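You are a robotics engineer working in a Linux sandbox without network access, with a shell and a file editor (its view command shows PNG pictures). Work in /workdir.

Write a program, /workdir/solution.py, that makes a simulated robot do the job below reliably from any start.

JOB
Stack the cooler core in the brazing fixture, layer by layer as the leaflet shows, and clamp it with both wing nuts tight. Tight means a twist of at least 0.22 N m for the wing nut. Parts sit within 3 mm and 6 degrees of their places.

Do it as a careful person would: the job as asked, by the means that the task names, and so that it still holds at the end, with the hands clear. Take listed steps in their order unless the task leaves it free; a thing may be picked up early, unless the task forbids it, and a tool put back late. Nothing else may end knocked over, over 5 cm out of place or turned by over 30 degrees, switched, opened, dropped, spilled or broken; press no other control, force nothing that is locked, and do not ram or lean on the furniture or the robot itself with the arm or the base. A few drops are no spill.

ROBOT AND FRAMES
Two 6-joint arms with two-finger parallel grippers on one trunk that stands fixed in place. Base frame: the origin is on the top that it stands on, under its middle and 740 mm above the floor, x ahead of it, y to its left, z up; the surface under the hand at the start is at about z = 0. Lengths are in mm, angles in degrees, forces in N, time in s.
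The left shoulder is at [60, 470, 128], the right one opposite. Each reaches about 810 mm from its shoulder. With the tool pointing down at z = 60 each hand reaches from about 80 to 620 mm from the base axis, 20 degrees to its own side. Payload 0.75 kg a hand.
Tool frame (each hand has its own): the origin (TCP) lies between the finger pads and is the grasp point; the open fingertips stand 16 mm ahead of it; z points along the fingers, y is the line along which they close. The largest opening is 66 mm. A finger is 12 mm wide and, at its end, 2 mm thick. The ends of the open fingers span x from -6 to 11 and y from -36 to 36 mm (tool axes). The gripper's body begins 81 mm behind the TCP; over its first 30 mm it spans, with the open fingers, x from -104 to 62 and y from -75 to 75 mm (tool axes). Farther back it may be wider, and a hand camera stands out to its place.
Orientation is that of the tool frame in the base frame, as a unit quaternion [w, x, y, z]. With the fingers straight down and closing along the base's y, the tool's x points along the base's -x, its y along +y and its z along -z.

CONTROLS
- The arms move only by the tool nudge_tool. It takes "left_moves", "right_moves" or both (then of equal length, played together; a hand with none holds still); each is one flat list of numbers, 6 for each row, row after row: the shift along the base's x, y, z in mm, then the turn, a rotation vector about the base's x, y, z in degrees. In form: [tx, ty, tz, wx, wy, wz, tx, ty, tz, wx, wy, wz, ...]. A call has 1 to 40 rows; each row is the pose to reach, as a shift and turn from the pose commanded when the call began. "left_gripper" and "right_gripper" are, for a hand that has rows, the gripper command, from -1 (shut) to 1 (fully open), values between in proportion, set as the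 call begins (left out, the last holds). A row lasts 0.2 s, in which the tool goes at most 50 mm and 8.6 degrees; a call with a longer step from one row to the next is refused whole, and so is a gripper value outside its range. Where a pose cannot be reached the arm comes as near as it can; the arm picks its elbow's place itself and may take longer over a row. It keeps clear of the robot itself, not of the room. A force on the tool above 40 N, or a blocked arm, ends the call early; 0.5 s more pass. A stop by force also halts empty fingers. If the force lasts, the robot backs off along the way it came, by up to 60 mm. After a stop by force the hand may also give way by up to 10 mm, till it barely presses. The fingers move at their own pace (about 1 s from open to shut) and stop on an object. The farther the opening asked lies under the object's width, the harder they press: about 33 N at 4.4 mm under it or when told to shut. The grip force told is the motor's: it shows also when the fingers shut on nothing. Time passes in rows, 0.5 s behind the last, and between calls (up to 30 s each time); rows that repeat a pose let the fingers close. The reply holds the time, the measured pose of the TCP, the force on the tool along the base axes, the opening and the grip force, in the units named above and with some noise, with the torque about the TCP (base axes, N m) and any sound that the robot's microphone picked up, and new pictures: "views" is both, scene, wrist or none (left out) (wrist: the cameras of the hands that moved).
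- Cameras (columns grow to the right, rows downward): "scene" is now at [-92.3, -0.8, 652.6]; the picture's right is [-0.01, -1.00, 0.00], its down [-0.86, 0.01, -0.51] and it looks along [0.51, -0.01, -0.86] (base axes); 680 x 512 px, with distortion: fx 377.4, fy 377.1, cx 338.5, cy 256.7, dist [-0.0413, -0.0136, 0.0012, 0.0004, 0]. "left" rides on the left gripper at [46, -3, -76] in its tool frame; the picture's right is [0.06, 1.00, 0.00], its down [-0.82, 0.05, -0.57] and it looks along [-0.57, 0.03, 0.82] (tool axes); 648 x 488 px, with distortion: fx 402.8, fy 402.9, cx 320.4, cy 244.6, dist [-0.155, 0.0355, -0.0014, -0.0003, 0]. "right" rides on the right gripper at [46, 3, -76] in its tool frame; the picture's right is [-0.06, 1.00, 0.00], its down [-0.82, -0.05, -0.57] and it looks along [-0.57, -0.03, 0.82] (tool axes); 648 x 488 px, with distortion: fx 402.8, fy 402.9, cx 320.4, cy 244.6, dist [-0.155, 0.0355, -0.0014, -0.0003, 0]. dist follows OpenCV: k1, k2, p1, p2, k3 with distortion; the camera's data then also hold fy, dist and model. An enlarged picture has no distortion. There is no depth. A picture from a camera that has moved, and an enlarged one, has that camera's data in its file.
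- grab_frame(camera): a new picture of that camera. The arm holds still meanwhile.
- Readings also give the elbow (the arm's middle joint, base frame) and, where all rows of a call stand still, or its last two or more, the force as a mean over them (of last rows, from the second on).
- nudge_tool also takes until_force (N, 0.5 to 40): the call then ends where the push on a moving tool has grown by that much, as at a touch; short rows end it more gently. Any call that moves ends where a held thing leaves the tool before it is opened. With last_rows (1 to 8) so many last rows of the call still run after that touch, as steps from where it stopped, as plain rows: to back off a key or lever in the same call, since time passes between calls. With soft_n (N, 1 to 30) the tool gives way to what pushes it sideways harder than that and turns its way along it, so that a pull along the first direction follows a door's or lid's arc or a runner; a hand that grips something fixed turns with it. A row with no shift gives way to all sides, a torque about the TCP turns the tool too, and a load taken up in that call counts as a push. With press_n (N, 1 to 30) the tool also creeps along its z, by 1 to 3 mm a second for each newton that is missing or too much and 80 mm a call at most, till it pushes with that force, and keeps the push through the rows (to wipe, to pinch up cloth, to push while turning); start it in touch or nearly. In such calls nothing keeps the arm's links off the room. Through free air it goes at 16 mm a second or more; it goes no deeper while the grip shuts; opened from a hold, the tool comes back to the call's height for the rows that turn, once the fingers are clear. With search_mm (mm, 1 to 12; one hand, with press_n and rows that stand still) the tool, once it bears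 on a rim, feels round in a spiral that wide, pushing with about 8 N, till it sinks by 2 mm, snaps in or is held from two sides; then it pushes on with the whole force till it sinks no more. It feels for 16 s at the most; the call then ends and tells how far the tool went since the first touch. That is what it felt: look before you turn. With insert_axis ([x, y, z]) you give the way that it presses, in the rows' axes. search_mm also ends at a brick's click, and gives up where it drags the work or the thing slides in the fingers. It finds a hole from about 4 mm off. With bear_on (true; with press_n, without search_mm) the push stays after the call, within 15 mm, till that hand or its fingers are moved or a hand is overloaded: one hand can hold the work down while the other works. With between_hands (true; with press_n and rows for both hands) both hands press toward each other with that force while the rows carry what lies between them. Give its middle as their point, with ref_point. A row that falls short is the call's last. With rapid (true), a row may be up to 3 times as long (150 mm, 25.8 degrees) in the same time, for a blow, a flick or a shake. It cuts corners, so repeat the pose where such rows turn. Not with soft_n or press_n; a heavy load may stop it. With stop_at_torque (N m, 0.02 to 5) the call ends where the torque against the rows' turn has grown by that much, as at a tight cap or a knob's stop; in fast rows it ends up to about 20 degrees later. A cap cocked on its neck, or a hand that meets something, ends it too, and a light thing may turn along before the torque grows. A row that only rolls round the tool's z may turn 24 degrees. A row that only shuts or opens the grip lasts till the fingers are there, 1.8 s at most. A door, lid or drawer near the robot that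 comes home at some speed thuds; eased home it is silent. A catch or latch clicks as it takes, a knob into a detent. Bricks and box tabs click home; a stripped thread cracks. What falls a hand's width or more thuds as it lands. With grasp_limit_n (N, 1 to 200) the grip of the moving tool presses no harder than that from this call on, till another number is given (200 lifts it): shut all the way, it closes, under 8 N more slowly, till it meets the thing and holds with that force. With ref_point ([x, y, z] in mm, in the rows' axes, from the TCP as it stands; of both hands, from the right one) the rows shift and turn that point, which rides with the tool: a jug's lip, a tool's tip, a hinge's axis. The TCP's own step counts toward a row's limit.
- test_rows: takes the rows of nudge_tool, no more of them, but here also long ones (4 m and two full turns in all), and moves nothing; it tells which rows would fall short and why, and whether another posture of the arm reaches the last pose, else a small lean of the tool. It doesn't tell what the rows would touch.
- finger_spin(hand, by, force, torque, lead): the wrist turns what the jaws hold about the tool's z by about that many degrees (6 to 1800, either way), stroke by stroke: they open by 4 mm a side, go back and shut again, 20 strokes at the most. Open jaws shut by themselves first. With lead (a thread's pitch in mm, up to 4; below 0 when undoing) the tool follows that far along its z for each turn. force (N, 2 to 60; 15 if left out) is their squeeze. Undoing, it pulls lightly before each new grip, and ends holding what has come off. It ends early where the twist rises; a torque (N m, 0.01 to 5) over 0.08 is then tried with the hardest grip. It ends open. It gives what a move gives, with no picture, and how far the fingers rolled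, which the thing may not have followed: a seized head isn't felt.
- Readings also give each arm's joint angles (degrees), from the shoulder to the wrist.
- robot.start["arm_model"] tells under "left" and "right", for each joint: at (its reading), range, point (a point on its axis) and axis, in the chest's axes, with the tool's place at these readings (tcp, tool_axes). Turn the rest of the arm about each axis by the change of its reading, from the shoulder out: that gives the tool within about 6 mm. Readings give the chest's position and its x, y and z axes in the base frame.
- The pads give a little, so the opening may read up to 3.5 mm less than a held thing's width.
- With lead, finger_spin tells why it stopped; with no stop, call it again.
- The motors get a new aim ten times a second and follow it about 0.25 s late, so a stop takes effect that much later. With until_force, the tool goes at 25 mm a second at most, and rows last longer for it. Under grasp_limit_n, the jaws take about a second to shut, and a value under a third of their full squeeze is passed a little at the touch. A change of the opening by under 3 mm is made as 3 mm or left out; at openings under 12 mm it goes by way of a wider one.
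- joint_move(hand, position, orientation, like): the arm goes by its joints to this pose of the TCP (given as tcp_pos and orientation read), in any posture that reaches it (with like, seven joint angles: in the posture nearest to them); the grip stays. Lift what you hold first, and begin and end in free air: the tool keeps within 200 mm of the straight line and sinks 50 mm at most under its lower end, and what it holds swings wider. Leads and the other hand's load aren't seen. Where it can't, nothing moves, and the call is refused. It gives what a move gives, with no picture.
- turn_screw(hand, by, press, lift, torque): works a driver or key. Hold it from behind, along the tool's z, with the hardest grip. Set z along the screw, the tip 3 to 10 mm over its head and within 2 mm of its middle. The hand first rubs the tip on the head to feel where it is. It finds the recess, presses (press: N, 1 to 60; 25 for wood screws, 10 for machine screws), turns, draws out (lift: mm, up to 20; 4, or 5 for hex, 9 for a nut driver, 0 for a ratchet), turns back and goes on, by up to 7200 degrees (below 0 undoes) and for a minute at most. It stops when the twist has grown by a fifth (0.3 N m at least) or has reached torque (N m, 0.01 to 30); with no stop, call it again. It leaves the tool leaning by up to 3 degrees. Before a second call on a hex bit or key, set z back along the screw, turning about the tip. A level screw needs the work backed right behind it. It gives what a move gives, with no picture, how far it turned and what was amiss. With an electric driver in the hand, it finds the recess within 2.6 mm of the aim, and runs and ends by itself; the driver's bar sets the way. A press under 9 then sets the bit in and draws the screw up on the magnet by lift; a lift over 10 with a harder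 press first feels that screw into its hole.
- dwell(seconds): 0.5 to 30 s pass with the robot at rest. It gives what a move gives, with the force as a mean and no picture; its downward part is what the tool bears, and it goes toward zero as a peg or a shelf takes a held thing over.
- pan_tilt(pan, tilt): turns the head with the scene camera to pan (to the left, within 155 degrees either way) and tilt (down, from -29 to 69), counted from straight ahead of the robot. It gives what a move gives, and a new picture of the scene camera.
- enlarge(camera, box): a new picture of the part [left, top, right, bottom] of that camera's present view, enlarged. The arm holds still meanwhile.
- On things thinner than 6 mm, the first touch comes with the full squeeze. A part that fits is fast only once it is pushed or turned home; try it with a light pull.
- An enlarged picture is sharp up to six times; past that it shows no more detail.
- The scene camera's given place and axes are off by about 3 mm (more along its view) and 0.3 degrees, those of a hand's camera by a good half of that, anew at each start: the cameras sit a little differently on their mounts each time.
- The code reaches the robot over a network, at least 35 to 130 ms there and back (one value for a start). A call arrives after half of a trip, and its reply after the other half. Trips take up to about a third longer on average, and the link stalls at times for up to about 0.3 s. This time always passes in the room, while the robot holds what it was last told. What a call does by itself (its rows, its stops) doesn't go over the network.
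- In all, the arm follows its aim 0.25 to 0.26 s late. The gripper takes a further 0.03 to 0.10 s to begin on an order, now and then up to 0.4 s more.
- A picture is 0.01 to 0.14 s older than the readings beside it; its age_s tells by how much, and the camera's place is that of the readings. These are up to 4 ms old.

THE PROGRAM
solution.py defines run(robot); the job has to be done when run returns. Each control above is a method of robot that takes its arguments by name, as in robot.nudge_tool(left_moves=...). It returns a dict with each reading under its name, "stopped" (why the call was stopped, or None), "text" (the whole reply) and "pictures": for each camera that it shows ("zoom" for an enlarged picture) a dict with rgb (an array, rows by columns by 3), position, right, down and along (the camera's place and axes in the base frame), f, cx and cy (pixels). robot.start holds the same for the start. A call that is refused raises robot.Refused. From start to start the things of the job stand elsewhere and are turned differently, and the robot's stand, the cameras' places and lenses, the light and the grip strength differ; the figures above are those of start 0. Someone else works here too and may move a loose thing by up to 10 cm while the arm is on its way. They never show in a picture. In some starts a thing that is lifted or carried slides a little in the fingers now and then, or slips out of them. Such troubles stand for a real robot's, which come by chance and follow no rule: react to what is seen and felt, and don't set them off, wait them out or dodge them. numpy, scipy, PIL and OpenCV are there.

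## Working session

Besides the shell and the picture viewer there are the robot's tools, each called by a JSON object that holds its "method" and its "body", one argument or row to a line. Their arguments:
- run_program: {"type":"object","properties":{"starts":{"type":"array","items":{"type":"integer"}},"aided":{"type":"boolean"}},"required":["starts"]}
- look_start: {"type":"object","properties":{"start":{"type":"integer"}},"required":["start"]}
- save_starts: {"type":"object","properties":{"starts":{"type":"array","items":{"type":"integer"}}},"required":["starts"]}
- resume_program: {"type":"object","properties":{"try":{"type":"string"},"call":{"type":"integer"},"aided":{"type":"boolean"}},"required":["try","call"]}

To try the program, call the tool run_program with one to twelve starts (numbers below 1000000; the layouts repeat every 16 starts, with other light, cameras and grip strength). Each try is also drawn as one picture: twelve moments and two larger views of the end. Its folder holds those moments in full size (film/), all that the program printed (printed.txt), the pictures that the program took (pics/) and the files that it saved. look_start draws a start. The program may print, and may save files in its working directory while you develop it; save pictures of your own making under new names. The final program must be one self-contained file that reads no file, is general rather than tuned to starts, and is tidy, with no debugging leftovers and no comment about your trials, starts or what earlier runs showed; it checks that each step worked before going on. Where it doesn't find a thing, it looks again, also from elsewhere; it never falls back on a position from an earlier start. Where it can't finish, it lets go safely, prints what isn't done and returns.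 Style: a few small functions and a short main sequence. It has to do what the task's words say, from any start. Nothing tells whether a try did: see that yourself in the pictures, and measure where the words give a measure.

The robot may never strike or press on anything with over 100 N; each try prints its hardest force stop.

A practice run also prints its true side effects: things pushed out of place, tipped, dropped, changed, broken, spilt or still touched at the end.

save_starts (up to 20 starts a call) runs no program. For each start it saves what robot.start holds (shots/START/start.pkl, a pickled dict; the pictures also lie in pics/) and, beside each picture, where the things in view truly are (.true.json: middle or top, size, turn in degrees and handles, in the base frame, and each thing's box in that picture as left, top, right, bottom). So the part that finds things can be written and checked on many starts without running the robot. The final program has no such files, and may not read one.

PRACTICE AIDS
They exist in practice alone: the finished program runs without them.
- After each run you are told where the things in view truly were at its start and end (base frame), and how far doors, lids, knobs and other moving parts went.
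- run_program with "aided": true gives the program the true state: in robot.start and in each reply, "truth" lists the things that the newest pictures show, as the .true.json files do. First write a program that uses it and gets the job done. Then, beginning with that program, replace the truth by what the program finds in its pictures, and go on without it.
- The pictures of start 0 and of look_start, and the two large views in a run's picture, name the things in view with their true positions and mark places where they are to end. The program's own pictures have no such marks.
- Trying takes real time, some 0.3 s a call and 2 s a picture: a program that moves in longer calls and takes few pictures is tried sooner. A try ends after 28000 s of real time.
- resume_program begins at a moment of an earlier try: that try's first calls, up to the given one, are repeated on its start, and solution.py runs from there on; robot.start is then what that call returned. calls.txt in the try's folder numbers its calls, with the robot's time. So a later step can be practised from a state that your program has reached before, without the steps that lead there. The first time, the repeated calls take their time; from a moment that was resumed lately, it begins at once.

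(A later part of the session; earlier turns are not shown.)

```bash
cd /workdir; cat src/60_bench* src/70_handling*
```

```text
# ---------------------------------------------------------------- the bench, and where a hand fits

TRAVEL_HEIGHT, LOOK_HEIGHT = 140, 30
MOST_STRAIN = 11.8  # N m that a shoulder surely lifts
MOST_COST = 120  # a dearer plan would run the fingers into something
MOST_LEAN = {1: 42, -1: 52}  # with the hand's camera on top and underneath
SPARE = np.array([7, 7, 4, 7, 7, 7])  # degrees that a plan leaves to each joint's limit
HALF_TURN = flat(yaw=180)


def both_ways(pose):
    return pose, pose @ HALF_TURN


def lowest(thing, pose):
    return apply(pose, thing.shape.points)[:, 2].min()


def lattice(corners, spacing):
    """Points all through a body that is given by its eight corners."""
    points = np.reshape(corners, (2, 2, 2, 3)).astype(float)
    for axis in range(3):
        ends = np.moveaxis(points, axis, 0)
        count = int(np.linalg.norm(ends[1] - ends[0], axis=-1).max() / spacing[axis]) + 2
        points = np.moveaxis(np.linspace(ends[0], ends[1], count), 0, axis)
    return points.reshape(-1, 3)


FINGER_POINTS = np.vstack([lattice(FINGER, (6, 6, 3)), lattice(KNUCKLE, (7, 7, 30))])
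BODY_POINTS = np.vstack([lattice(HAND_CAMERA, (7, 7, 30)), lattice(HAND_BODY, (8, 8, 90))])


class Hold:
    """A way to grip a thing: the tool's pose in its frame, the width between the jaws, and what it costs."""

    def __init__(self, kind, offset, lean, roll=0, shallow=False, crosswise=False, leeway=12):
        self.width = SIZES[kind][not crosswise]
        self.opening = min(self.width + (8 if kind == 'narrow fin' else 14), FULL_GAP)
        roll *= np.degrees(np.arcsin(7.5 / self.opening))
        height = (4.3 if roll else -2 if shallow else GRIPS[kind][0]) + 5.15 * abs(np.sin(np.radians(lean)))
        self.pose = (flat(yaw=90 * crosswise) @ frame((offset, 0, height), (roll, 0, 0))
                     @ pointing_down(0, 0, 0, 0, lean) @ frame(-TIP))
        self.cost = (lean / 10) ** 2 + (offset / leeway) ** 2 + 6 * bool(roll) + 2 * shallow + crosswise


def holds(thing, rough, sliding):
    """The holds that suit the fixture, or also rougher ones that only serve to bring a thing nearer; cheapest first."""
    kind, farthest = thing.kind, 70 if sliding else 60 if rough and (thing.astray or thing.weight < 0.5) else 20
    leeway = 40 if sliding else 7 if kind == 'pressure bar' else 12 if farthest == 20 else 20
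    offsets = {'wing nut': [0], 'short bar': [-3, 3]}.get(kind, np.linspace(-farthest, farthest, 7 if farthest == 60 else 5))
    leans = range(-40, 41, 5) if rough else [0] if kind == 'wing nut' else range(-25, 26, 5)
    rolls = (0, -1, 1) if rough and kind not in ON_RACK else [0]
    found = [Hold(kind, *choice, leeway=leeway) for choice in product(offsets, leans, rolls, {False, kind in ON_RACK})]
    if rough and kind == 'short bar':
        found += [Hold(kind, offset, lean, crosswise=True) for offset, lean in product((0, -18, 18), leans)]
    return sorted(found, key=lambda hold: hold.cost)


Plan = namedtuple('Plan', 'cost thing arm hold start end sliding', defaults=[None] * 6)


class Bench:
    """The robot, the things of the job, and a map of how high everything stands."""

    def __init__(self, robot):
        self.robot, self.arms = robot, [Arm(robot, hand) for hand in ('left', 'right')]
        self.head, self.things, self.fixture, self.frame, self.before = None, [], None, None, None
        self.unknown, self.room = np.zeros(MAP_SIZE), np.full(MAP_SIZE, np.inf)

    def set_up(self):
        """Maps the table and ties both arms to that map."""
        for arm in self.arms:
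            arm.park()
            if not any(arm.find_mount(picture) for picture in arm.first_pictures()):
                raise Trouble(f'the {arm.hand} camera does not show its fingers')
        self.head, self.things, self.fixture = Head(self.robot), [], None
        views = self.head.tiles()
        self.head.level(views, take_stock(TopView(views), []))
        self.survey(views)
        if 'fixture' in missing(self.things):
            raise Trouble('the fixture is not to be seen')
        self.fixture = next(thing for thing in self.things if thing.kind == 'fixture')
        if self.fixture.pose[0, 1] < 0:
            self.fixture.pose = self.fixture.pose @ HALF_TURN
        self.frame = apply(self.fixture.pose, self.fixture.shape.points)
        locate(self.close_up(), self.fixture, spread(1, 1, 0.3, 0.05, 0.05, 0.5))
        for arm in self.arms:
            self.calibrate(arm)

    def survey(self, views=None):
        """Maps the table anew with both arms out of the way."""
        for arm in self.arms:
            arm.park()
        top = TopView(views or self.head.tiles())
        self.things = take_stock(top, [thing for thing in self.things if thing.stacked or thing.astray
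                                       or thing is self.fixture or top.likeness(thing.kind, thing.pose) > 0.6])
        self.unknown = np.minimum(grown(top.tallest_unknown(), 2), np.maximum(self.unknown, 25 if self.fixture else 200))
        self.room = cv2.distanceTransform((np.maximum(self.unknown, self.heights()) < 100).astype(np.uint8),
                                          cv2.DIST_L2, 5)

    def look_around(self):
        """Looks from above, with the hands' cameras, for the things that the head does not show."""
        for arm in self.arms:
            for x, y, yaw in ((200, 330, 0), (420, 400, 0), (480, 150, 0), (250, 30, 0), (330, 300, -180)):
                pose = pointing_down(x, y * arm.side, 220, yaw * arm.side, 15)
                if missing(self.things) and arm.joints_for(pose, spare=SPARE) is not None:
                    arm.travel(pose)
                    take_stock(TopView([arm.picture()]), self.things)
            arm.park()

    def close_up(self):
        return self.head.close_up(apply(self.fixture.pose, self.fixture.shape.points))

    def overview(self):
        """The table and the fixture, in the same two pictures each time. Notes where the fixture has got to."""
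        for arm in self.arms:
            arm.park()
        views, seen = [self.head.picture(), self.head.close_up(self.frame)], copy(self.fixture)
        if locate(views[1], seen, spread(8, 8, 0.05, 0.02, 0.02, 4), self.stack()) is None:
            raise Trouble('the fixture is not where it was')
        shift = seen.pose @ inverse(self.fixture.pose)
        if np.linalg.norm(step_between(self.fixture.pose, seen.pose) * (1, 1, 0, 0, 0, 1.5)) > 1.2:
            for thing in (self.fixture, *self.stack()):
                thing.pose = shift @ thing.pose
        return views

    def vacate(self, thing):
        """Masks the place that a thing has left in the last overview, so that it won't count as a change."""
        for view in self.before if not thing.astray else ():
            view.cover(apply(inverse(view.pose) @ thing.pose, thing.shape.points), 3)

    def calibrate(self, arm):
        """Lets an arm take its bearings from several sides."""
        (x, y), side = self.fixture.pose[:2, 3], arm.side
        matched = 0
        for place in [(x, y + 130 * side, 230, -90 * side, 0), (x + 140, 200 * side, 200, 0, 0),
                      (x + 30, 330 * side, 180, -90 * side, -15), (x, y + 50 * side, 150, -90 * side, 10),
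                      (x + 120, 170 * side, 160, -150 * side, 0), (x + 170, 280 * side, 160, -40 * side, 15)]:
            if arm.joints_for(pointing_down(*place), spare=SPARE) is not None:
                arm.travel(pointing_down(*place))
                matched += arm.take_bearings(self.landmarks())
        arm.park()
        if matched < 3:
            raise Trouble(f'the {arm.hand} arm did not find its bearings')

    def landmarks(self):
        return [thing for thing in self.things if thing.sure and not thing.astray]

    def stack(self):
        return [thing for thing in self.things if thing.stacked]

    def loose(self, kind):
        """The things of a kind that are yet to be stacked; only those that got away, if there are any."""
        things = [thing for thing in self.things if thing.kind == kind and not thing.stacked]
        return [thing for thing in things if thing.astray] or things

    def heights(self, without=None, sunk=8):
        """The map of the robot and the known things. The base and the stack are sunk, as the fingers touch their tops."""
        bodies, base = [post(x, y, ring) for x, y, rings in ROBOT for ring in rings], SHAPES['fixture'].bodies[0]
        for thing in self.things:
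            if thing is not without:
                bodies += [apply(raised(thing.pose, -sunk * (thing.stacked or body is base)), body)
                           for body in thing.shape.bodies]
        heights = np.zeros(MAP_SIZE, np.float32)
        for body in sorted(bodies, key=lambda body: body[:, 2].max()):
            paint(heights, body, body[:, 2].max())
        return grown(heights, 2 if sunk else 0)

    def hover(self, arm, pose):
        """The nearest pose at travelling height, within reach, where the hand has room to turn."""
        shifts = np.array([(x, y, TRAVEL_HEIGHT - pose[2, 3]) for x, y in product(range(-200, 201, 10), repeat=2)])
        poses = np.repeat(pose[None], len(shifts), 0)
        poses[:, :3, 3] += shifts
        fine = (arm.stretch(poses) < 590) & (self.room[cells(poses[:, :3, 3] - 90 * pose[:3, 2])] > 135)
        return poses[np.argmin(np.linalg.norm(shifts, axis=1) + 1e3 * ~fine)]

    def overhang(self, hold, place):
        """A fine for fingers that stand over the fin beside a short bar's place."""
        bar, finger = apply(inverse(self.fixture.pose), [place[:3, 3], apply(place @ hold.pose, TIP - (0, 0, 9))])
        return 5 * max(0, 77.5 - abs(finger[0])) * (np.hypot(abs(bar[0]) - 75, bar[1]) < 2)

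    def effort(self, arm, hold, place, rise, heights, weight):
        """What it costs an arm to come down on a place with a weight, the last part straight; inf if it can't."""
        pose = place @ hold.pose
        high = raised(pose, rise)
        if max(arm.stretch(pose), arm.stretch(high)) > 603:
            return np.inf
        hover = self.hover(arm, high)
        postures = [arm.joints_for(p, spare=SPARE) for p in (pose, high, hover)]
        if (any(joints is None or arm.strain(joints, weight) > MOST_STRAIN for joints in postures)
                or np.ptp(postures, axis=0).max() > 100):
            return np.inf
        hand = np.vstack([BODY_POINTS, *on_jaws(FINGER_POINTS, hold.opening)])
        way = [apply(high, hand) + share * (hover - high)[:3, 3] for share in np.linspace(0, 1, 6)]
        points = np.array([apply(pose, hand), *way])
        known, unknown = (ground[cells(points)] > np.maximum(points[..., 2] - 3, 0)
                          for ground in (heights, self.unknown))
        if known[:, :len(BODY_POINTS)].any() or points[0, :, 2].min() < -3.5 or points[0, :len(BODY_POINTS), 2].min() < 5:
            return np.inf
        for x, y, rings in ROBOT:
            inward = np.r_[(x, y) - apply(pose, (0, 0, -75))[:2], 0]
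            distance = np.linalg.norm(inward)
            if distance < rings[0][1] + 100 and arm.meets_body([hover, *frame(inward * 6 / distance) @ [high, raised(pose, -8)]]):
                return np.inf
        straight = max(0, 45 - min(joints[ELBOW] for joints in postures[:2])) / 15
        repeats = sum(np.linalg.norm(row_between(tried, pose)) < 8 for tried in arm.tried)
        touches = 30 * known.any() + known.sum() + 4 * unknown.any() + unknown.sum() / 50
        return straight ** 2 + 2 * repeats + touches + self.overhang(hold, place)

    def plan(self, thing, start, goal, rise=LOOK_HEIGHT, rough=False, sliding=False):
        """The cheapest way to carry or slide a thing between two poses."""
        best, heights, weight = Plan(MOST_COST), self.heights(without=thing), 0 if sliding else thing.weight
        for hold, arm in product(holds(thing, rough, sliding), self.arms):
            if hold.cost >= best.cost:
                break
            starts = [(self.effort(arm, hold, pose, LOOK_HEIGHT, heights, weight), pose) for pose in both_ways(start)]
            if hold.cost + min(map(first, starts)) < best.cost:
                ends = [(self.effort(arm, hold, pose, rise, heights, weight), pose) for pose in both_ways(goal)]
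                for (taking, taken), (leaving, left) in (zip if sliding else product)(starts, ends):
                    best = min(best, Plan(hold.cost + taking + leaving, thing, arm, hold, taken, left, sliding), key=first)
        return best

    def bare(self, thing, margin):
        """A test of whether a thing would have bare table round it at a pose."""
        taken = grown(np.uint8(np.maximum(self.unknown, self.heights(without=thing)) > 0), margin)
        outline = lattice(block(*thing.size), (10, 10, 99))
        return lambda pose: not taken[cells(apply(pose, outline))].any()

    def free_spots(self, thing):
        """Bare places on the table for a thing, those that both arms reach best coming first."""
        spots = [flat(x, y, 0, yaw) for x, y, yaw in product(range(160, 480, 20), range(-300, 301, 20), (0, 45, 90, 135))]
        return sorted(filter(self.bare(thing, 16), spots), key=lambda spot: max(arm.stretch(spot @ DOWN) for arm in self.arms))

    def slides(self, thing):
        """Places to which a thing can be slid over bare table, as near to each arm as may be."""
        bare, spots = self.bare(thing, 6), []
        for step in circle(0, 0, 0, 10):
            spots += takewhile(bare, (frame(step * count) @ thing.pose for count in range(1, 21)))
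        return [spot for arm in self.arms
                for spot in sorted(spots, key=lambda spot: max(arm.stretch(spot @ DOWN), 440))[:9:4]]

    def relays(self, thing):
        """Plans that only bring a thing to a handier place."""
        if thing.weight > 2:
            yield from (self.plan(thing, thing.pose, spot, rough=True, sliding=True) for spot in self.slides(thing))
        if thing.astray:
            yield self.plan(thing, thing.pose, thing.home, rough=True)
        if thing.kind != 'thin sheet':
            yield from (self.plan(thing, thing.pose, spot, rough=True) for spot in self.free_spots(thing)[:40:5])


# ---------------------------------------------------------------- taking, carrying and leaving things

def approach(bench, arm, pose):
    """Brings a hand to travelling height near a pose, with the other arm out of the way."""
    for other in bench.arms:
        if other is not arm:
            other.park()
    arm.travel(bench.hover(arm, pose))


def lower(arm, goal, pace=8, within=2, slack=3.5, push=0, **options):
    """Goes down to a pose, bearing down harder while that brings it nearer; it may end up to slack mm above it.

    Gives the push that it took to get there.
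    """
    short = np.inf
    for _ in range(4):
        arm.glide(goal, pace, push=push, **options)
        before, short = short, arm.pose[2, 3] - goal[2, 3]
        if short < within:
            return push
        blocked = push > 2 and before - short < 0.7
< truncated lines 276-292 >
...  hover = pointing_down(*hover[:3, 3], yaw_of(hover @ DOWN))
    arm.glide(hover)
    arm.jump(arm.aim)


def look_at(bench, arm, thing, hold):
    """Brings the open hand close over a thing, and gives the thing as the hand's camera sees it."""
    approach(bench, arm, raised(thing.pose @ hold.pose, LOOK_HEIGHT))
    arm.take_bearings(bench.landmarks())
    seen, others = copy(thing), [other for other in bench.things if other is not thing]
    doubt = spread(4, 4, 1 if thing.sure else 3, 0.3, 0.3, 3) if lies_flat(thing.pose) else ASTRAY
    for _ in range(3):
        aimed = seen.pose
        lower(arm, raised(aimed @ hold.pose, LOOK_HEIGHT), 25, 6, **arm.jaws(FULL_GAP))
        if locate(arm.picture(), seen, doubt, others) is None:
            raise Trouble(f'the {thing.kind} is not where it was')
        if np.abs(step_between(aimed, seen.pose)[[0, 1, 5]]).max() < 4:
            break
    return seen


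def sort_plates(bench):
    """Tells the thick plates from the thin sheets by how high their tops lie on the rack."""
    if set(ON_RACK) & set(missing(bench.things)):
        raise Trouble('one of the plates is not to be seen')
    plates, tops = [thing for thing in bench.things if thing.kind in ON_RACK], []
    for plate in plates:
        plan = bench.plan(plate, plate.pose, plate.pose)
        if plan.arm is None:
            raise Trouble('no arm reaches one of the plates')
        plate.pose = plan.start
        seen = look_at(bench, plan.arm, plate, plan.hold)
        tops.append(seen.pose[2, 3] + seen.size[2])
        plate.pose = flat(*seen.pose[:2, 3], RACK_TOP, yaw_of(seen.pose))
        rise(bench, plan.arm, 0)
    for kind, k in zip(sorted(plate.kind for plate in plates), np.argsort(tops)[::-1]):
        plates[k].kind, plates[k].sure = kind, True
    bench.before = bench.overview()


def take(bench, plan):
    """Grips a thing; the jaws centre and square it."""
    thing, arm, hold = plan.thing, plan.arm, plan.hold
    thing.pose = plan.start
    arm.tried += [plan.start @ hold.pose, plan.end @ hold.pose]
    goal = look_at(bench, arm, thing, hold).pose @ hold.pose
    arm.glide(raised(goal, 18), **arm.jaws(hold.opening))
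    lower(arm, goal, slack=7 if thing.kind in ON_RACK else 4)
    arm.trim(raised(goal, max(arm.pose[2, 3] - goal[2, 3], 0)), 1, 3, push=0)
    arm.set_gap(0, grasp_limit_n=GRIPS[thing.kind][1])
    if not -6 < arm.gap - hold.width < 2:
        raise Trouble(f'the jaws closed to {arm.gap:.0f} mm on the {thing.kind}')
    arm.hold, arm.grip = hold, moved(np.eye(4), step_between(arm.pose, goal) * (1, 0, 1, 0, 1, 0)) @ inverse(hold.pose)
    if plan.sliding:
        arm.glide(raised(plan.end @ inverse(arm.grip), 1), 10, push=0)
    bench.vacate(thing)
    arm.held, thing.astray = thing, False


def check_grip(arm):
    """Measures by the hand's camera how the held thing sits in the fingers. Gives the view and the doubt left."""
    thing, view = arm.held, arm.picture()
    thing.pose = arm.pose @ arm.grip
    closer = copy(view)
    closer.open = view.open | (thing.kind == 'short bar')  # its ends, at the fingers, tell how far off it is
    play = spread(3, 1, 2, 4, 3, 1.5) if thing.kind == 'wing nut' else spread(3, 1, 2, 0.7, 3, 0.7)
    doubt = locate(closer, thing, play, must_tell=[int(thing.size[0] > 100)])
    if doubt is None:
        raise Trouble(f'the {thing.kind} does not show between the fingers')
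    arm.grip = inverse(arm.pose) @ thing.pose
    return view, doubt


def check_aim(bench, arm):
    """Measures the held thing against the fixture: a long one from the head, a short one from the hand."""
    thing, error = arm.held, spread([0.8] * 3, [0.15] * 3)
    if thing.kind in CRESTS:
        seen = Thing(thing.kind, arm.pose @ arm.grip)
        locate(arm.hide_in(bench.close_up()), seen, spread(3, 1.5, 1, 1, 1, 1.5))
        arm.grip = arm.grip @ flat(x=step_between(arm.pose @ arm.grip, seen.pose)[0])
        return
    view, doubt = check_grip(arm)
    if thing.size[0] > 100:
        lengthwise = spread(2.5 * (thing.kind == 'long bar'), [0] * 5)
        locate(arm.hide_in(bench.close_up()), thing, doubt + error + lengthwise)
    else:
        seen = Thing('fixture', bench.fixture.pose)
        locate(view, seen, error, [thing, *bench.stack()])
        thing.pose = bench.fixture.pose @ inverse(seen.pose) @ thing.pose
    arm.grip = inverse(arm.pose) @ thing.pose


def let_go(bench, arm, height):
    """Stops pushing, opens the fingers a little and draws the hand away upward."""
    arm.follow([arm.joints], push=arm.held.weight / 2)
    thing, arm.held = arm.held, None
    thing.pose = arm.pose @ arm.grip
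    arm.set_gap(arm.gap + 11)
    rise(bench, arm, height)


def set_down(bench, arm, spot, sliding=False):
    """Leaves the held thing on the table or the rack."""
    thing, goal = arm.held, spot @ inverse(arm.grip)
    if not sliding:
        approach(bench, arm, raised(goal, LOOK_HEIGHT))
        lower(arm, raised(goal, LOOK_HEIGHT), 25, 6)
        lower(arm, goal, slack=20)
    let_go(bench, arm, goal[2, 3] + LOOK_HEIGHT)
    thing.pose = thing.home = flat(*thing.pose[:2, 3], spot[2, 3] * lies_flat(spot), yaw_of(thing.pose))
    thing.astray = not lies_flat(spot)


def put_back(bench, arm):
    """Leaves the held thing where it came from, or else on a free spot, as upright as the hand can lean."""
    thing, heights, tool = arm.held, bench.heights(without=arm.held), inverse(arm.grip)
    lean = np.degrees(np.arctan2(tool[2, 0], -tool[2, 2]))
    tipped = frame(turn=tool[:3, 1] * (np.clip(lean, -MOST_LEAN[-1], MOST_LEAN[1]) - lean))
    tipped = raised(tipped, -lowest(thing, tipped))
    spots = [pose @ tipped for spot in (thing.home, *bench.free_spots(thing)[:600:3]) for pose in both_ways(spot)]
    set_down(bench, arm, min(spots, key=lambda spot: max(bench.effort(arm, arm.hold, spot, LOOK_HEIGHT, heights, 0), 8)))


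def track_down(bench, thing):
    """Finds a thing that got away: roughly by what has changed in the head's pictures, then from a hand as well."""
    evidence, ground = [changes(*pair) for pair in zip(bench.overview(), bench.before)], bench.heights(thing, 0)
    middle = hunt(thing, evidence, ground, thing.pose[:3, 3], 100)[:3, 3]
    views = [bench.head.close_up(middle + block(1, 1, 0) * (max(thing.size) + 40))]
    arm = min(bench.arms, key=lambda arm: arm.stretch(frame(middle) @ DOWN))
    for yaw in (-50, -140):
        approach(bench, arm, flat(*middle, yaw * arm.side) @ pointing_down(-60, 0, 0))
        views.append(arm.picture())
    pose = hunt(thing, evidence + [features(view, thing) for view in views], ground, middle, 40)
    others = [(other.shape, other.pose, 0) for other in bench.things if other is not thing]

    def scene(view):
        return lambda x: [(shape, inverse(view.pose) @ place, weight)
                          for shape, place, weight in [(thing.shape, moved(pose, x), 1), *others]]
    fit = Fit([(view, scene(view)) for view in views], spread(1, 1, 0.5, 0.1, 0.1, 1) if lies_flat(pose) else ASTRAY / 4)
    if fit.quality() < 0.45:
        raise Trouble(f'the {thing.kind} is not to be found')
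    thing.pose = pose if thing.kind in CRESTS else moved(pose, fit.x)


def fetch(bench, kind, goal, clearance):
    """Takes the handiest thing of a kind in a grip that suits the goal, by way of another spot if need be.

    Gives the arm, and the goal turned the way round that suits it.
    """
    if not bench.loose(kind):
        raise Trouble(f'no {kind} is to be seen')
    direct = plan = min((bench.plan(thing, thing.pose, goal, clearance) for thing in bench.loose(kind)), key=first)
    for relay in (relay for thing in bench.loose(kind) if direct.cost > 5 for relay in bench.relays(thing)):
        if relay.cost + 4 < plan.cost:
            cost = relay.cost + 4 + bench.plan(relay.thing, relay.end, goal, clearance).cost
            plan = min(plan, relay._replace(cost=cost), key=first)
    if plan.arm is None:
        raise Trouble(f'no arm can bring the {kind} to its place')
    take(bench, plan)
    if not plan.sliding:
        rise(bench, plan.arm, plan.arm.pose[2, 3] + LOOK_HEIGHT)
    if plan is direct:
        return plan.arm, plan.end
    set_down(bench, plan.arm, plan.end, plan.sliding)
    return fetch(bench, kind, goal, clearance)


# ---------------------------------------------------------------- the stack

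Part = namedtuple('Part', 'kind place way', defaults=[(0, 0), [(0, 0, 0)]])  # in the fixture's frame, on its layer

# First a bar, then the fin, which is brought up to it, then the other bar into the room that is left.
WIDE = [Part('short bar', (75, 0), [(74.5, 0, 1)]),
        Part('wide fin', (1, 0), [(-5.6, 0, 2), (3.5, 0, 1)]),
        Part('short bar', (-75, 0), [(-74.2, 0, 14), (-77.5, 0, 12), (-77, 0, 3), (-75.5, 0, 1)])]
NARROW = [Part('long bar', (0, 22), [(0, 21.5, 1)]),
          Part('narrow fin', (0, -7.5), [(0, -7.5, 0.5)]),
          Part('long bar', (0, -22), [(0, -21.2, 15), (0, -22.8, 12), (0, -22.5, 1)])]
# The top parts are eased to and fro, off the shoulders below the studs' threads.
TOP_PLATE = [Part('thick plate', way=[(0, 0, 16), (3, 0, 14), (-3, 0, 11), (3, 0, 9), (0, 0, 0)])]
GRAPHITE = [Part('graphite block', way=[(0, 0, 13), (3, 0, 10), (-3, 0, 7), (3, 0, 4), (0, 0, 0)])]
CLAMP = [Part('pressure bar', way=[(0, 0, 0), (1.5, 0, 0), (0, 1.5, 0), (-1.5, 0, 0), (0, -1.5, 0), (0, 0, 0)])]
SHEET = [Part('thin sheet')]
LAYERS = [[Part('thick plate')], WIDE, SHEET, NARROW, SHEET, WIDE, TOP_PLATE, GRAPHITE, CLAMP]


def line_up(bench, arm, pose):
    """Brings the held thing to a pose just over the studs, and makes sure by the cameras that it is there."""
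    approach(bench, arm, pose @ inverse(arm.grip))
    if arm.held.kind not in CRESTS:
        check_grip(arm)
    arm.reach(pose @ inverse(arm.grip))
    for limit in (1.2, 1.2, 1.6, 2):
        check_aim(bench, arm)
        error = step_between(pose, arm.pose @ arm.grip)
        arm.trim(pose @ inverse(arm.grip))
        if np.abs(error[[0, 1, 5]] * (1, 1, 1.5)).max() < limit:
            return
    raise Trouble(f'the {arm.held.kind} does not come to rest over its place')


def lies_at(thing, place):
    """Whether a thing's pose, either way round, is as near to its place as the cameras can tell."""
    limits = [4.5 if length <= 10 else 2.8 for length in thing.size[:2]] + [3.3, 6, 2.2, 4]
    if thing.kind in CRESTS:
        limits[1] = 8
    return any((np.abs(step_between(place, pose)) < limits).all() for pose in both_ways(thing.pose))


def rides(view, thing, place):
    """Whether it is a wide fin with an end propped up: the head then sees its crests beyond its far edge."""
    def far_edge(x):
        across, along = np.arange(x - 4.5, x + 4.6, 0.5), np.arange(20, 40, 0.5)
        points = np.stack(np.broadcast_arrays(across[:, None], along, thing.size[2]), -1)
        contrast = np.log(view.colours(view.pixels(apply(into_view, points))).mean(2) + 25).std(0)
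        return along[np.argmax(np.cumsum(contrast - contrast[:10].mean() / 2))]
    into_view = inverse(view.pose) @ place
    return thing.kind == 'wide fin' and max(far_edge(-62), far_edge(62)) > 30


def point_at(bench, thing, place, shifts):
    """Leads shut fingers, turned as if to grip a thing at a place, through some shifts from there. Gives the arm."""
    plan, push = bench.plan(thing, place, place), 0
    if plan.arm is None:
        raise Trouble(f'no arm reaches the {thing.kind} in the fixture')
    poses = [frame(place[:3, :3] @ shift) @ plan.start @ plan.hold.pose for shift in shifts]
    approach(bench, plan.arm, poses[0])
    lower(plan.arm, poses[0], 25, 6, **plan.arm.jaws(0))
    for pose in poses[1:]:
        push = lower(plan.arm, pose, 4, slack=5, push=push)
    return plan.arm


def push_fin_home(bench, level):
    """Pushes the narrow fin up to the first long bar."""
    fin = next(thing for thing in bench.stack() if thing.kind == 'narrow fin')
    middle = bench.fixture.pose @ flat(0, 0, level + 1)
    arm = point_at(bench, fin, middle, [(0, -34, 20), (0, -34, 0), (0, -25, 0), (0, -15, 0), (0, -22, 2)])
    rise(bench, arm, STUD_TOP + 25)
    fin.pose = middle @ flat(0, 1, -1)


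def drag_bar(bench, bar, place):
    """Draws a long bar lengthwise to its place with the fingertips on its top."""
    arm = point_at(bench, bar, place, [(0, 0, 25), (0, 0, 9)])
    arm.glide(raised(arm.pose, -3.5), 2, push=3)
    arm.trim(frame(-step_between(place, bar.pose)[0] * place[:3, 0]) @ arm.pose, 0.5, push=3)
    rise(bench, arm, STUD_TOP + 25)


def lay_in(bench, part, level):
    """Brings a part and lowers it, along the points of its way, onto the layer whose top is at that level."""
    crowded = part is NARROW[-1]  # the fin leaves no room for a finger, so the bar drops the last bit
    if crowded:
        push_fin_home(bench, level)
    planned = bench.fixture.pose @ flat(*part.way[0][:2], level + 4 - min(GRIPS[part.kind][0], 0))
    arm, entry = fetch(bench, part.kind, planned, STUD_TOP + 1 - level)
    thing, turn, push = arm.held, inverse(planned) @ entry, 0
    line_up(bench, arm, raised(entry, STUD_TOP + 1 - level))
    least = max(0, (9.7 if crowded else 0.7) - apply(inverse(arm.grip), FINGER[[0, 4]])[:, 2].min())
    for count, (x, y, z) in enumerate(part.way):
        pose = bench.fixture.pose @ flat(x, y, level + max(z, least)) @ turn @ inverse(arm.grip)
        push = lower(arm, pose, 3 if count else 8, slack=3.5 if crowded else 5.5, push=push)
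        if part.kind in ('short bar', 'long bar') and count in (0, len(part.way) - 1):
            arm.trim(pose, 0.8, 3, push=push)
    let_go(bench, arm, STUD_TOP + 25)
    return thing


def stack_part(bench, part, level):
    """Lays a part in its place and checks by the head camera that it lies there, unless it has dropped right into it."""
    spot = flat(*part.place, level)
    place = bench.fixture.pose @ spot
    dropped_in = next((thing for thing in bench.loose(part.kind)
                       if lies_at(thing, place) and not rides(bench.close_up(), thing, place)), None)
    thing = dropped_in or lay_in(bench, part, level)
    thing.astray, thing.pose = True, place
    for drags_left in range(3 * (part.kind == 'long bar'), -1, -1):
        views, screens = bench.overview(), [*bench.stack(), bench.fixture]
        place = bench.fixture.pose @ spot
        play = spread(5 if part.kind == 'long bar' else 2, 2, 1, 1, 1, 1.5) if any(part.place) else spread(1, 0.5, 3, 2, 2, 0.3)
        shows = locate(views[1], thing, play, screens, least=0.85 if part.kind == 'short bar' else 0.45) is not None
        if not (drags_left and shows and abs(step_between(place, thing.pose)[0]) > 1.8):
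            break
        drag_bar(bench, thing, place)
    if not (dropped_in or shows and lies_at(thing, place) and not rides(views[1], thing, place)):
        raise Trouble(f'the {part.kind} does not lie in its place')
    bench.before, thing.pose, thing.stacked, thing.astray = views, place, True, False
```

```bash
cd /workdir; sed -n 1,50p src/70_handling.py | sed -n 20,45p; cat src/80_nuts.py src/90_main.py
```

```text
        arm.glide(goal, pace, push=push, **options)
        before, short = short, arm.pose[2, 3] - goal[2, 3]
        if short < within:
            return push
        blocked = push > 2 and before - short < 0.7
        push += short / -(arm.chain.motion(arm.joints)[1][2] @ arm.sag(arm.joints))
        if blocked or push > 8:
            break
    if short > max(within + 1.5, slack):
        raise Trouble(f'the {arm.hand} hand met something {short:.0f} mm too early')
    return 0


def rise(bench, arm, height):
    """Goes straight up as far as the arm reaches, to that height at most, and then to travelling height."""
    for lift in np.arange(height - arm.pose[2, 3], 3, -5):
        if arm.joints_for(raised(arm.pose, lift), arm.joints) is not None:
            arm.glide(raised(arm.pose, lift), 15)
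            break
    hover = bench.hover(arm, arm.pose)
    if arm.joints_for(hover, arm.joints) is None:
        hover = pointing_down(*hover[:3, 3], yaw_of(hover @ DOWN))
    arm.glide(hover)
    arm.jump(arm.aim)




# ---------------------------------------------------------------- the wing nuts

THREAD_TOP, SNUG, TIGHT = 81.0, 0.13, 0.33  # mm, N m, N m
STROKE_END, STROKE, WING_LEAD = 150, 215, 45  # a finger's edge meets a wing this far past the middle between the two
CLEAR_GAP, DRIVING_GAP = 54, 19.5


def lying_holds(nut):
    """Holds across the wing tips of a nut on its side. Those that lean far enough to its top can stand it up."""
    wings, top = nut.pose[:3, 1], nut.pose[:3, 2]
    pivot = flat(*apply(nut.pose, (0, 0, 15)), np.degrees(np.arctan2(-wings[0], wings[1])))
    pivot = max(both_ways(pivot), key=lambda pose: pose[:3, 0] @ top)
    tilt = np.degrees(np.arctan2(pivot[:3, 0] @ top, top[2]))
    height = pivot[2, 3] - lowest(nut, nut.pose) - 0.7
    for way, lean in product((1, -1), range(-20, 51, 5)):
        hold, sine, cosine = Hold(nut.kind, 0, 0), np.sin(np.radians(lean)), np.cos(np.radians(lean))
        hold.pose = (inverse(nut.pose) @ pivot @ pointing_down(0, 0, 0, 90 - 90 * way, way * lean)
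                     @ frame((0, 0, (height - 5.15 * abs(sine)) / cosine) - TIP))
        hold.rights = tilt - lean - MOST_LEAN[-way] < 40
        hold.cost = 25 * (not hold.rights) + (lean / 20) ** 2 + (15 * wings[2] * sine) ** 2
        yield hold


def stand_up(bench, nut):
    """Turns a wing nut that lies on its side back onto its foot, after moving it as it lies if need be."""
    def plan_at(pose):
        return min((Plan(hold.cost + bench.effort(arm, hold, pose, LOOK_HEIGHT, heights, 0), nut, arm, hold, pose, pose)
                    for hold, arm in product(ways, bench.arms)), key=first)

    def awkwardness(pose):
        effort = bench.effort(plan.arm, plan.hold, pose, LOOK_HEIGHT, heights, 0)
        return effort + plan_at(pose).cost if effort < MOST_COST else effort
    for _ in range(3):
        if nut.pose[2, 2] > 0.7:
            return
        heights, ways = bench.heights(without=nut), list(lying_holds(nut))
        plan, lying = plan_at(nut.pose), frame(-np.r_[nut.pose[:2, 3], lowest(nut, nut.pose)]) @ nut.pose
        if plan.cost > MOST_COST:
            raise Trouble('no arm gets at the wing nut that lies on its side')
        take(bench, plan)
        rise(bench, plan.arm, plan.arm.pose[2, 3] + LOOK_HEIGHT)
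        if plan.hold.rights:
            put_back(bench, plan.arm)
        else:
            spots = [pose @ lying for spot in bench.free_spots(nut)[:200:5] for pose in both_ways(spot)]
            set_down(bench, plan.arm, min(spots, key=awkwardness))
        track_down(bench, nut)


def start_nut(bench, x):
    """Lets a wing nut down over a stud's plain tip, gently till it is sure to be on."""
    for nut in bench.loose('wing nut'):
        stand_up(bench, nut)
    arm, tip = fetch(bench, 'wing nut', bench.fixture.pose @ flat(x, 0, STUD_TOP, 90), 8)
    for _ in range(3):
        line_up(bench, arm, raised(tip, 5))
        arm.glide(raised(tip, -7) @ inverse(arm.grip), 2, push=0)
        if (arm.pose @ arm.grip)[2, 3] < STUD_TOP - 3:
            break
        rise(bench, arm, arm.pose[2, 3] + 15)
    else:
        raise Trouble('the wing nut does not go over its stud')
    lower(arm, raised(tip, THREAD_TOP - STUD_TOP) @ inverse(arm.grip), 3, 4)
    arm.held.stacked = True
    let_go(bench, arm, STUD_TOP + 40)


def locate_nut(view, nut, screens=(), least=0.45):
    """Corrects the height and the turn of a wing nut that should sit on a stud. Tells whether it does."""
    seen, guesses = copy(nut), [nut.pose @ flat(yaw=yaw) for yaw in range(0, 180, 30)]
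    if locate(view, seen, spread(1, 1, 3, 0.3, 0.3, 10), screens, guesses=guesses, least=least) is None:
        return False
    nut.pose = flat(*nut.pose[:2, 3], seen.pose[2, 3], yaw_of(seen.pose))
    return True


def put_nut_on(bench, x):
    """Gives the wing nut that the head camera shows on a stud, after putting one there if need be."""
    while True:
        views = bench.overview()
        seen = Thing('wing nut', bench.fixture.pose @ flat(x, 0, THREAD_TOP - 3))
        distance, nut = min(((np.linalg.norm(row_between(thing.pose, seen.pose)[:2]), thing) for thing in bench.things
                             if thing.kind == seen.kind), key=first, default=(np.inf, None))
        if nut and locate_nut(bench.head.close_up(apply(seen.pose, block(60, 60, 20))), seen, [bench.fixture], 0.65):
            bench.before, nut.pose, nut.stacked, nut.astray = views, seen.pose, True, False
            return nut
        if distance < STUD_X and nut.stacked:
            nut.stacked, nut.astray = False, True
            raise Trouble('the wing nut does not sit on its stud')
        start_nut(bench, x)


def between_wings(arm, nut, level):
    """The pose, and the wrist's angle, with the fingers midway between a nut's wings and a stroke ahead of them."""
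    pose = pointing_down(*nut.pose[:2, 3], level + 5 + TIP[2], yaw_of(nut.pose) + 90)
    first, spin = STROKE_END - STROKE - 20, (arm.chain.solve(pose) - arm.errors[:6])[SPIN] * arm.chain.sense
    start = first + (spin - first) % 180
    return pose @ flat(yaw=start - spin), start


def is_down(arm, nut, level):
    """Looks how a nut's wings stand, and tells whether it is down on the pressure bar."""
    if not locate_nut(arm.picture(), nut):
        raise Trouble('a wing nut does not show between the fingers')
    return nut.pose[2, 3] < level + 4.5


def drive_wings(arm, nut, level, twist, snug):
    """Pushes the wings round with the fingers' edges, in small steps once the nut is snug. Tells if it took the twist."""
    tight, twists = False, [0]
    for _ in range(24):
        pose, start = between_wings(arm, nut, level)
        arm.spin_to(start, 22, **arm.jaws(CLEAR_GAP))
        arm.trim(pose, 1.6, push=0)
        snug = snug or arm.spin_to(STROKE_END, 14, stop_at_torque=0.12, **arm.jaws(DRIVING_GAP))
        while snug and not tight and arm.spin < STROKE_END + 10:
            stopped = arm.spin_to(arm.spin + 8, 2, stop_at_torque=0.25, **arm.jaws(DRIVING_GAP))
            twists.append(arm.reply[f'{arm.hand}_torque'][2])
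            tight = 'torque' in (stopped or '') or np.mean(twists[-2:]) > twist
        nut.pose = flat(*nut.pose[:3, 3], yaw_of(arm.pose) + 90 + WING_LEAD)
        snug = snug and twists[-1] > SNUG
        if tight:
            break
    arm.spin_to(arm.spin - WING_LEAD, 10, **arm.jaws(CLEAR_GAP))
    return tight


def tighten_nut(bench, x, level, twist):
    """Screws a stud's nut down till it takes a twist, and sees that it then sits on the pressure bar."""
    nut = put_nut_on(bench, x)
    arm = min(bench.arms, key=lambda arm: arm.stretch(nut.pose @ DOWN))
    pose, _ = between_wings(arm, nut, level)
    approach(bench, arm, raised(pose, LOOK_HEIGHT))
    lower(arm, raised(pose, LOOK_HEIGHT), 25, 6, **arm.jaws(CLEAR_GAP))
    lower(arm, pose)
    if not drive_wings(arm, nut, level, twist, snug=is_down(arm, nut, level)):
        raise Trouble('a wing nut does not get tight')
    if not is_down(arm, nut, level):
        raise Trouble('a wing nut is stuck above the pressure bar')
    rise(bench, arm, STUD_TOP + 40)


# ---------------------------------------------------------------- the job

TRIES = 9


def withdraw(bench):
    """Draws both hands back and lays down what one still holds."""
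    for arm in bench.arms:
        if arm.held is None and 3 < arm.gap < FULL_GAP - 4:
            arm.set_gap(arm.gap + 11)
        if arm.pose[2, 3] < TRAVEL_HEIGHT - 10 or arm.halted:
            rise(bench, arm, STUD_TOP + 25)
        if arm.held:
            put_back(bench, arm)
    for arm in bench.arms:
        arm.park()


def recover(bench):
    """Clears the hands and finds out anew where everything lies."""
    withdraw(bench)
    for thing in bench.things:
        if thing.astray:
            track_down(bench, thing)
    if bench.fixture:
        known = bench.things
        bench.overview()
        bench.survey()
        bench.look_around()
        for thing in known if bench.before else ():
            if thing not in bench.things and thing.kind in missing(bench.things):
                bench.vacate(thing)
                track_down(bench, thing)
                thing.astray = True
                bench.things.append(thing)


def persist(bench, step, *details):
    """Tries a step again and again, with a new look at the table after each failure. Tells whether it worked."""
    for arm in bench.arms:
        arm.tried = []
    for attempt in range(TRIES):
        try:
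            if attempt:
                recover(bench)
            step(bench, *details)
            return True
        except (Trouble, bench.robot.Refused) as trouble:
            print(f'Trouble: {trouble}.')
    return False


def job():
    """The steps in their order, each with its name."""
    yield 'find the things', Bench.set_up
    yield 'sort the plates', sort_plates
    level = BASE_TOP
    for number, layer in enumerate(LAYERS, 1):
        for part in layer:
            yield f'lay a {part.kind} in layer {number}', stack_part, part, level
        level += SIZES[part.kind][2]
    yield 'put the right wing nut on', put_nut_on, STUD_X
    yield 'put the left wing nut on', put_nut_on, -STUD_X
    yield 'run the right wing nut down', tighten_nut, STUD_X, level, SNUG
    yield 'tighten the left wing nut', tighten_nut, -STUD_X, level, TIGHT
    yield 'tighten the right wing nut', tighten_nut, STUD_X, level, TIGHT
    yield 'check the left wing nut again', tighten_nut, -STUD_X, level, TIGHT


def run(robot):
    bench, steps = Bench(robot), list(job())
    while steps and persist(bench, *steps[0][1:]):
        steps.pop(0)
    persist(bench, withdraw)
    if steps:
        print(f'Giving up. Not done: {"; ".join(step[0] for step in steps)}.')
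    else:
        print('The core is stacked and both wing nuts are tight.')
```

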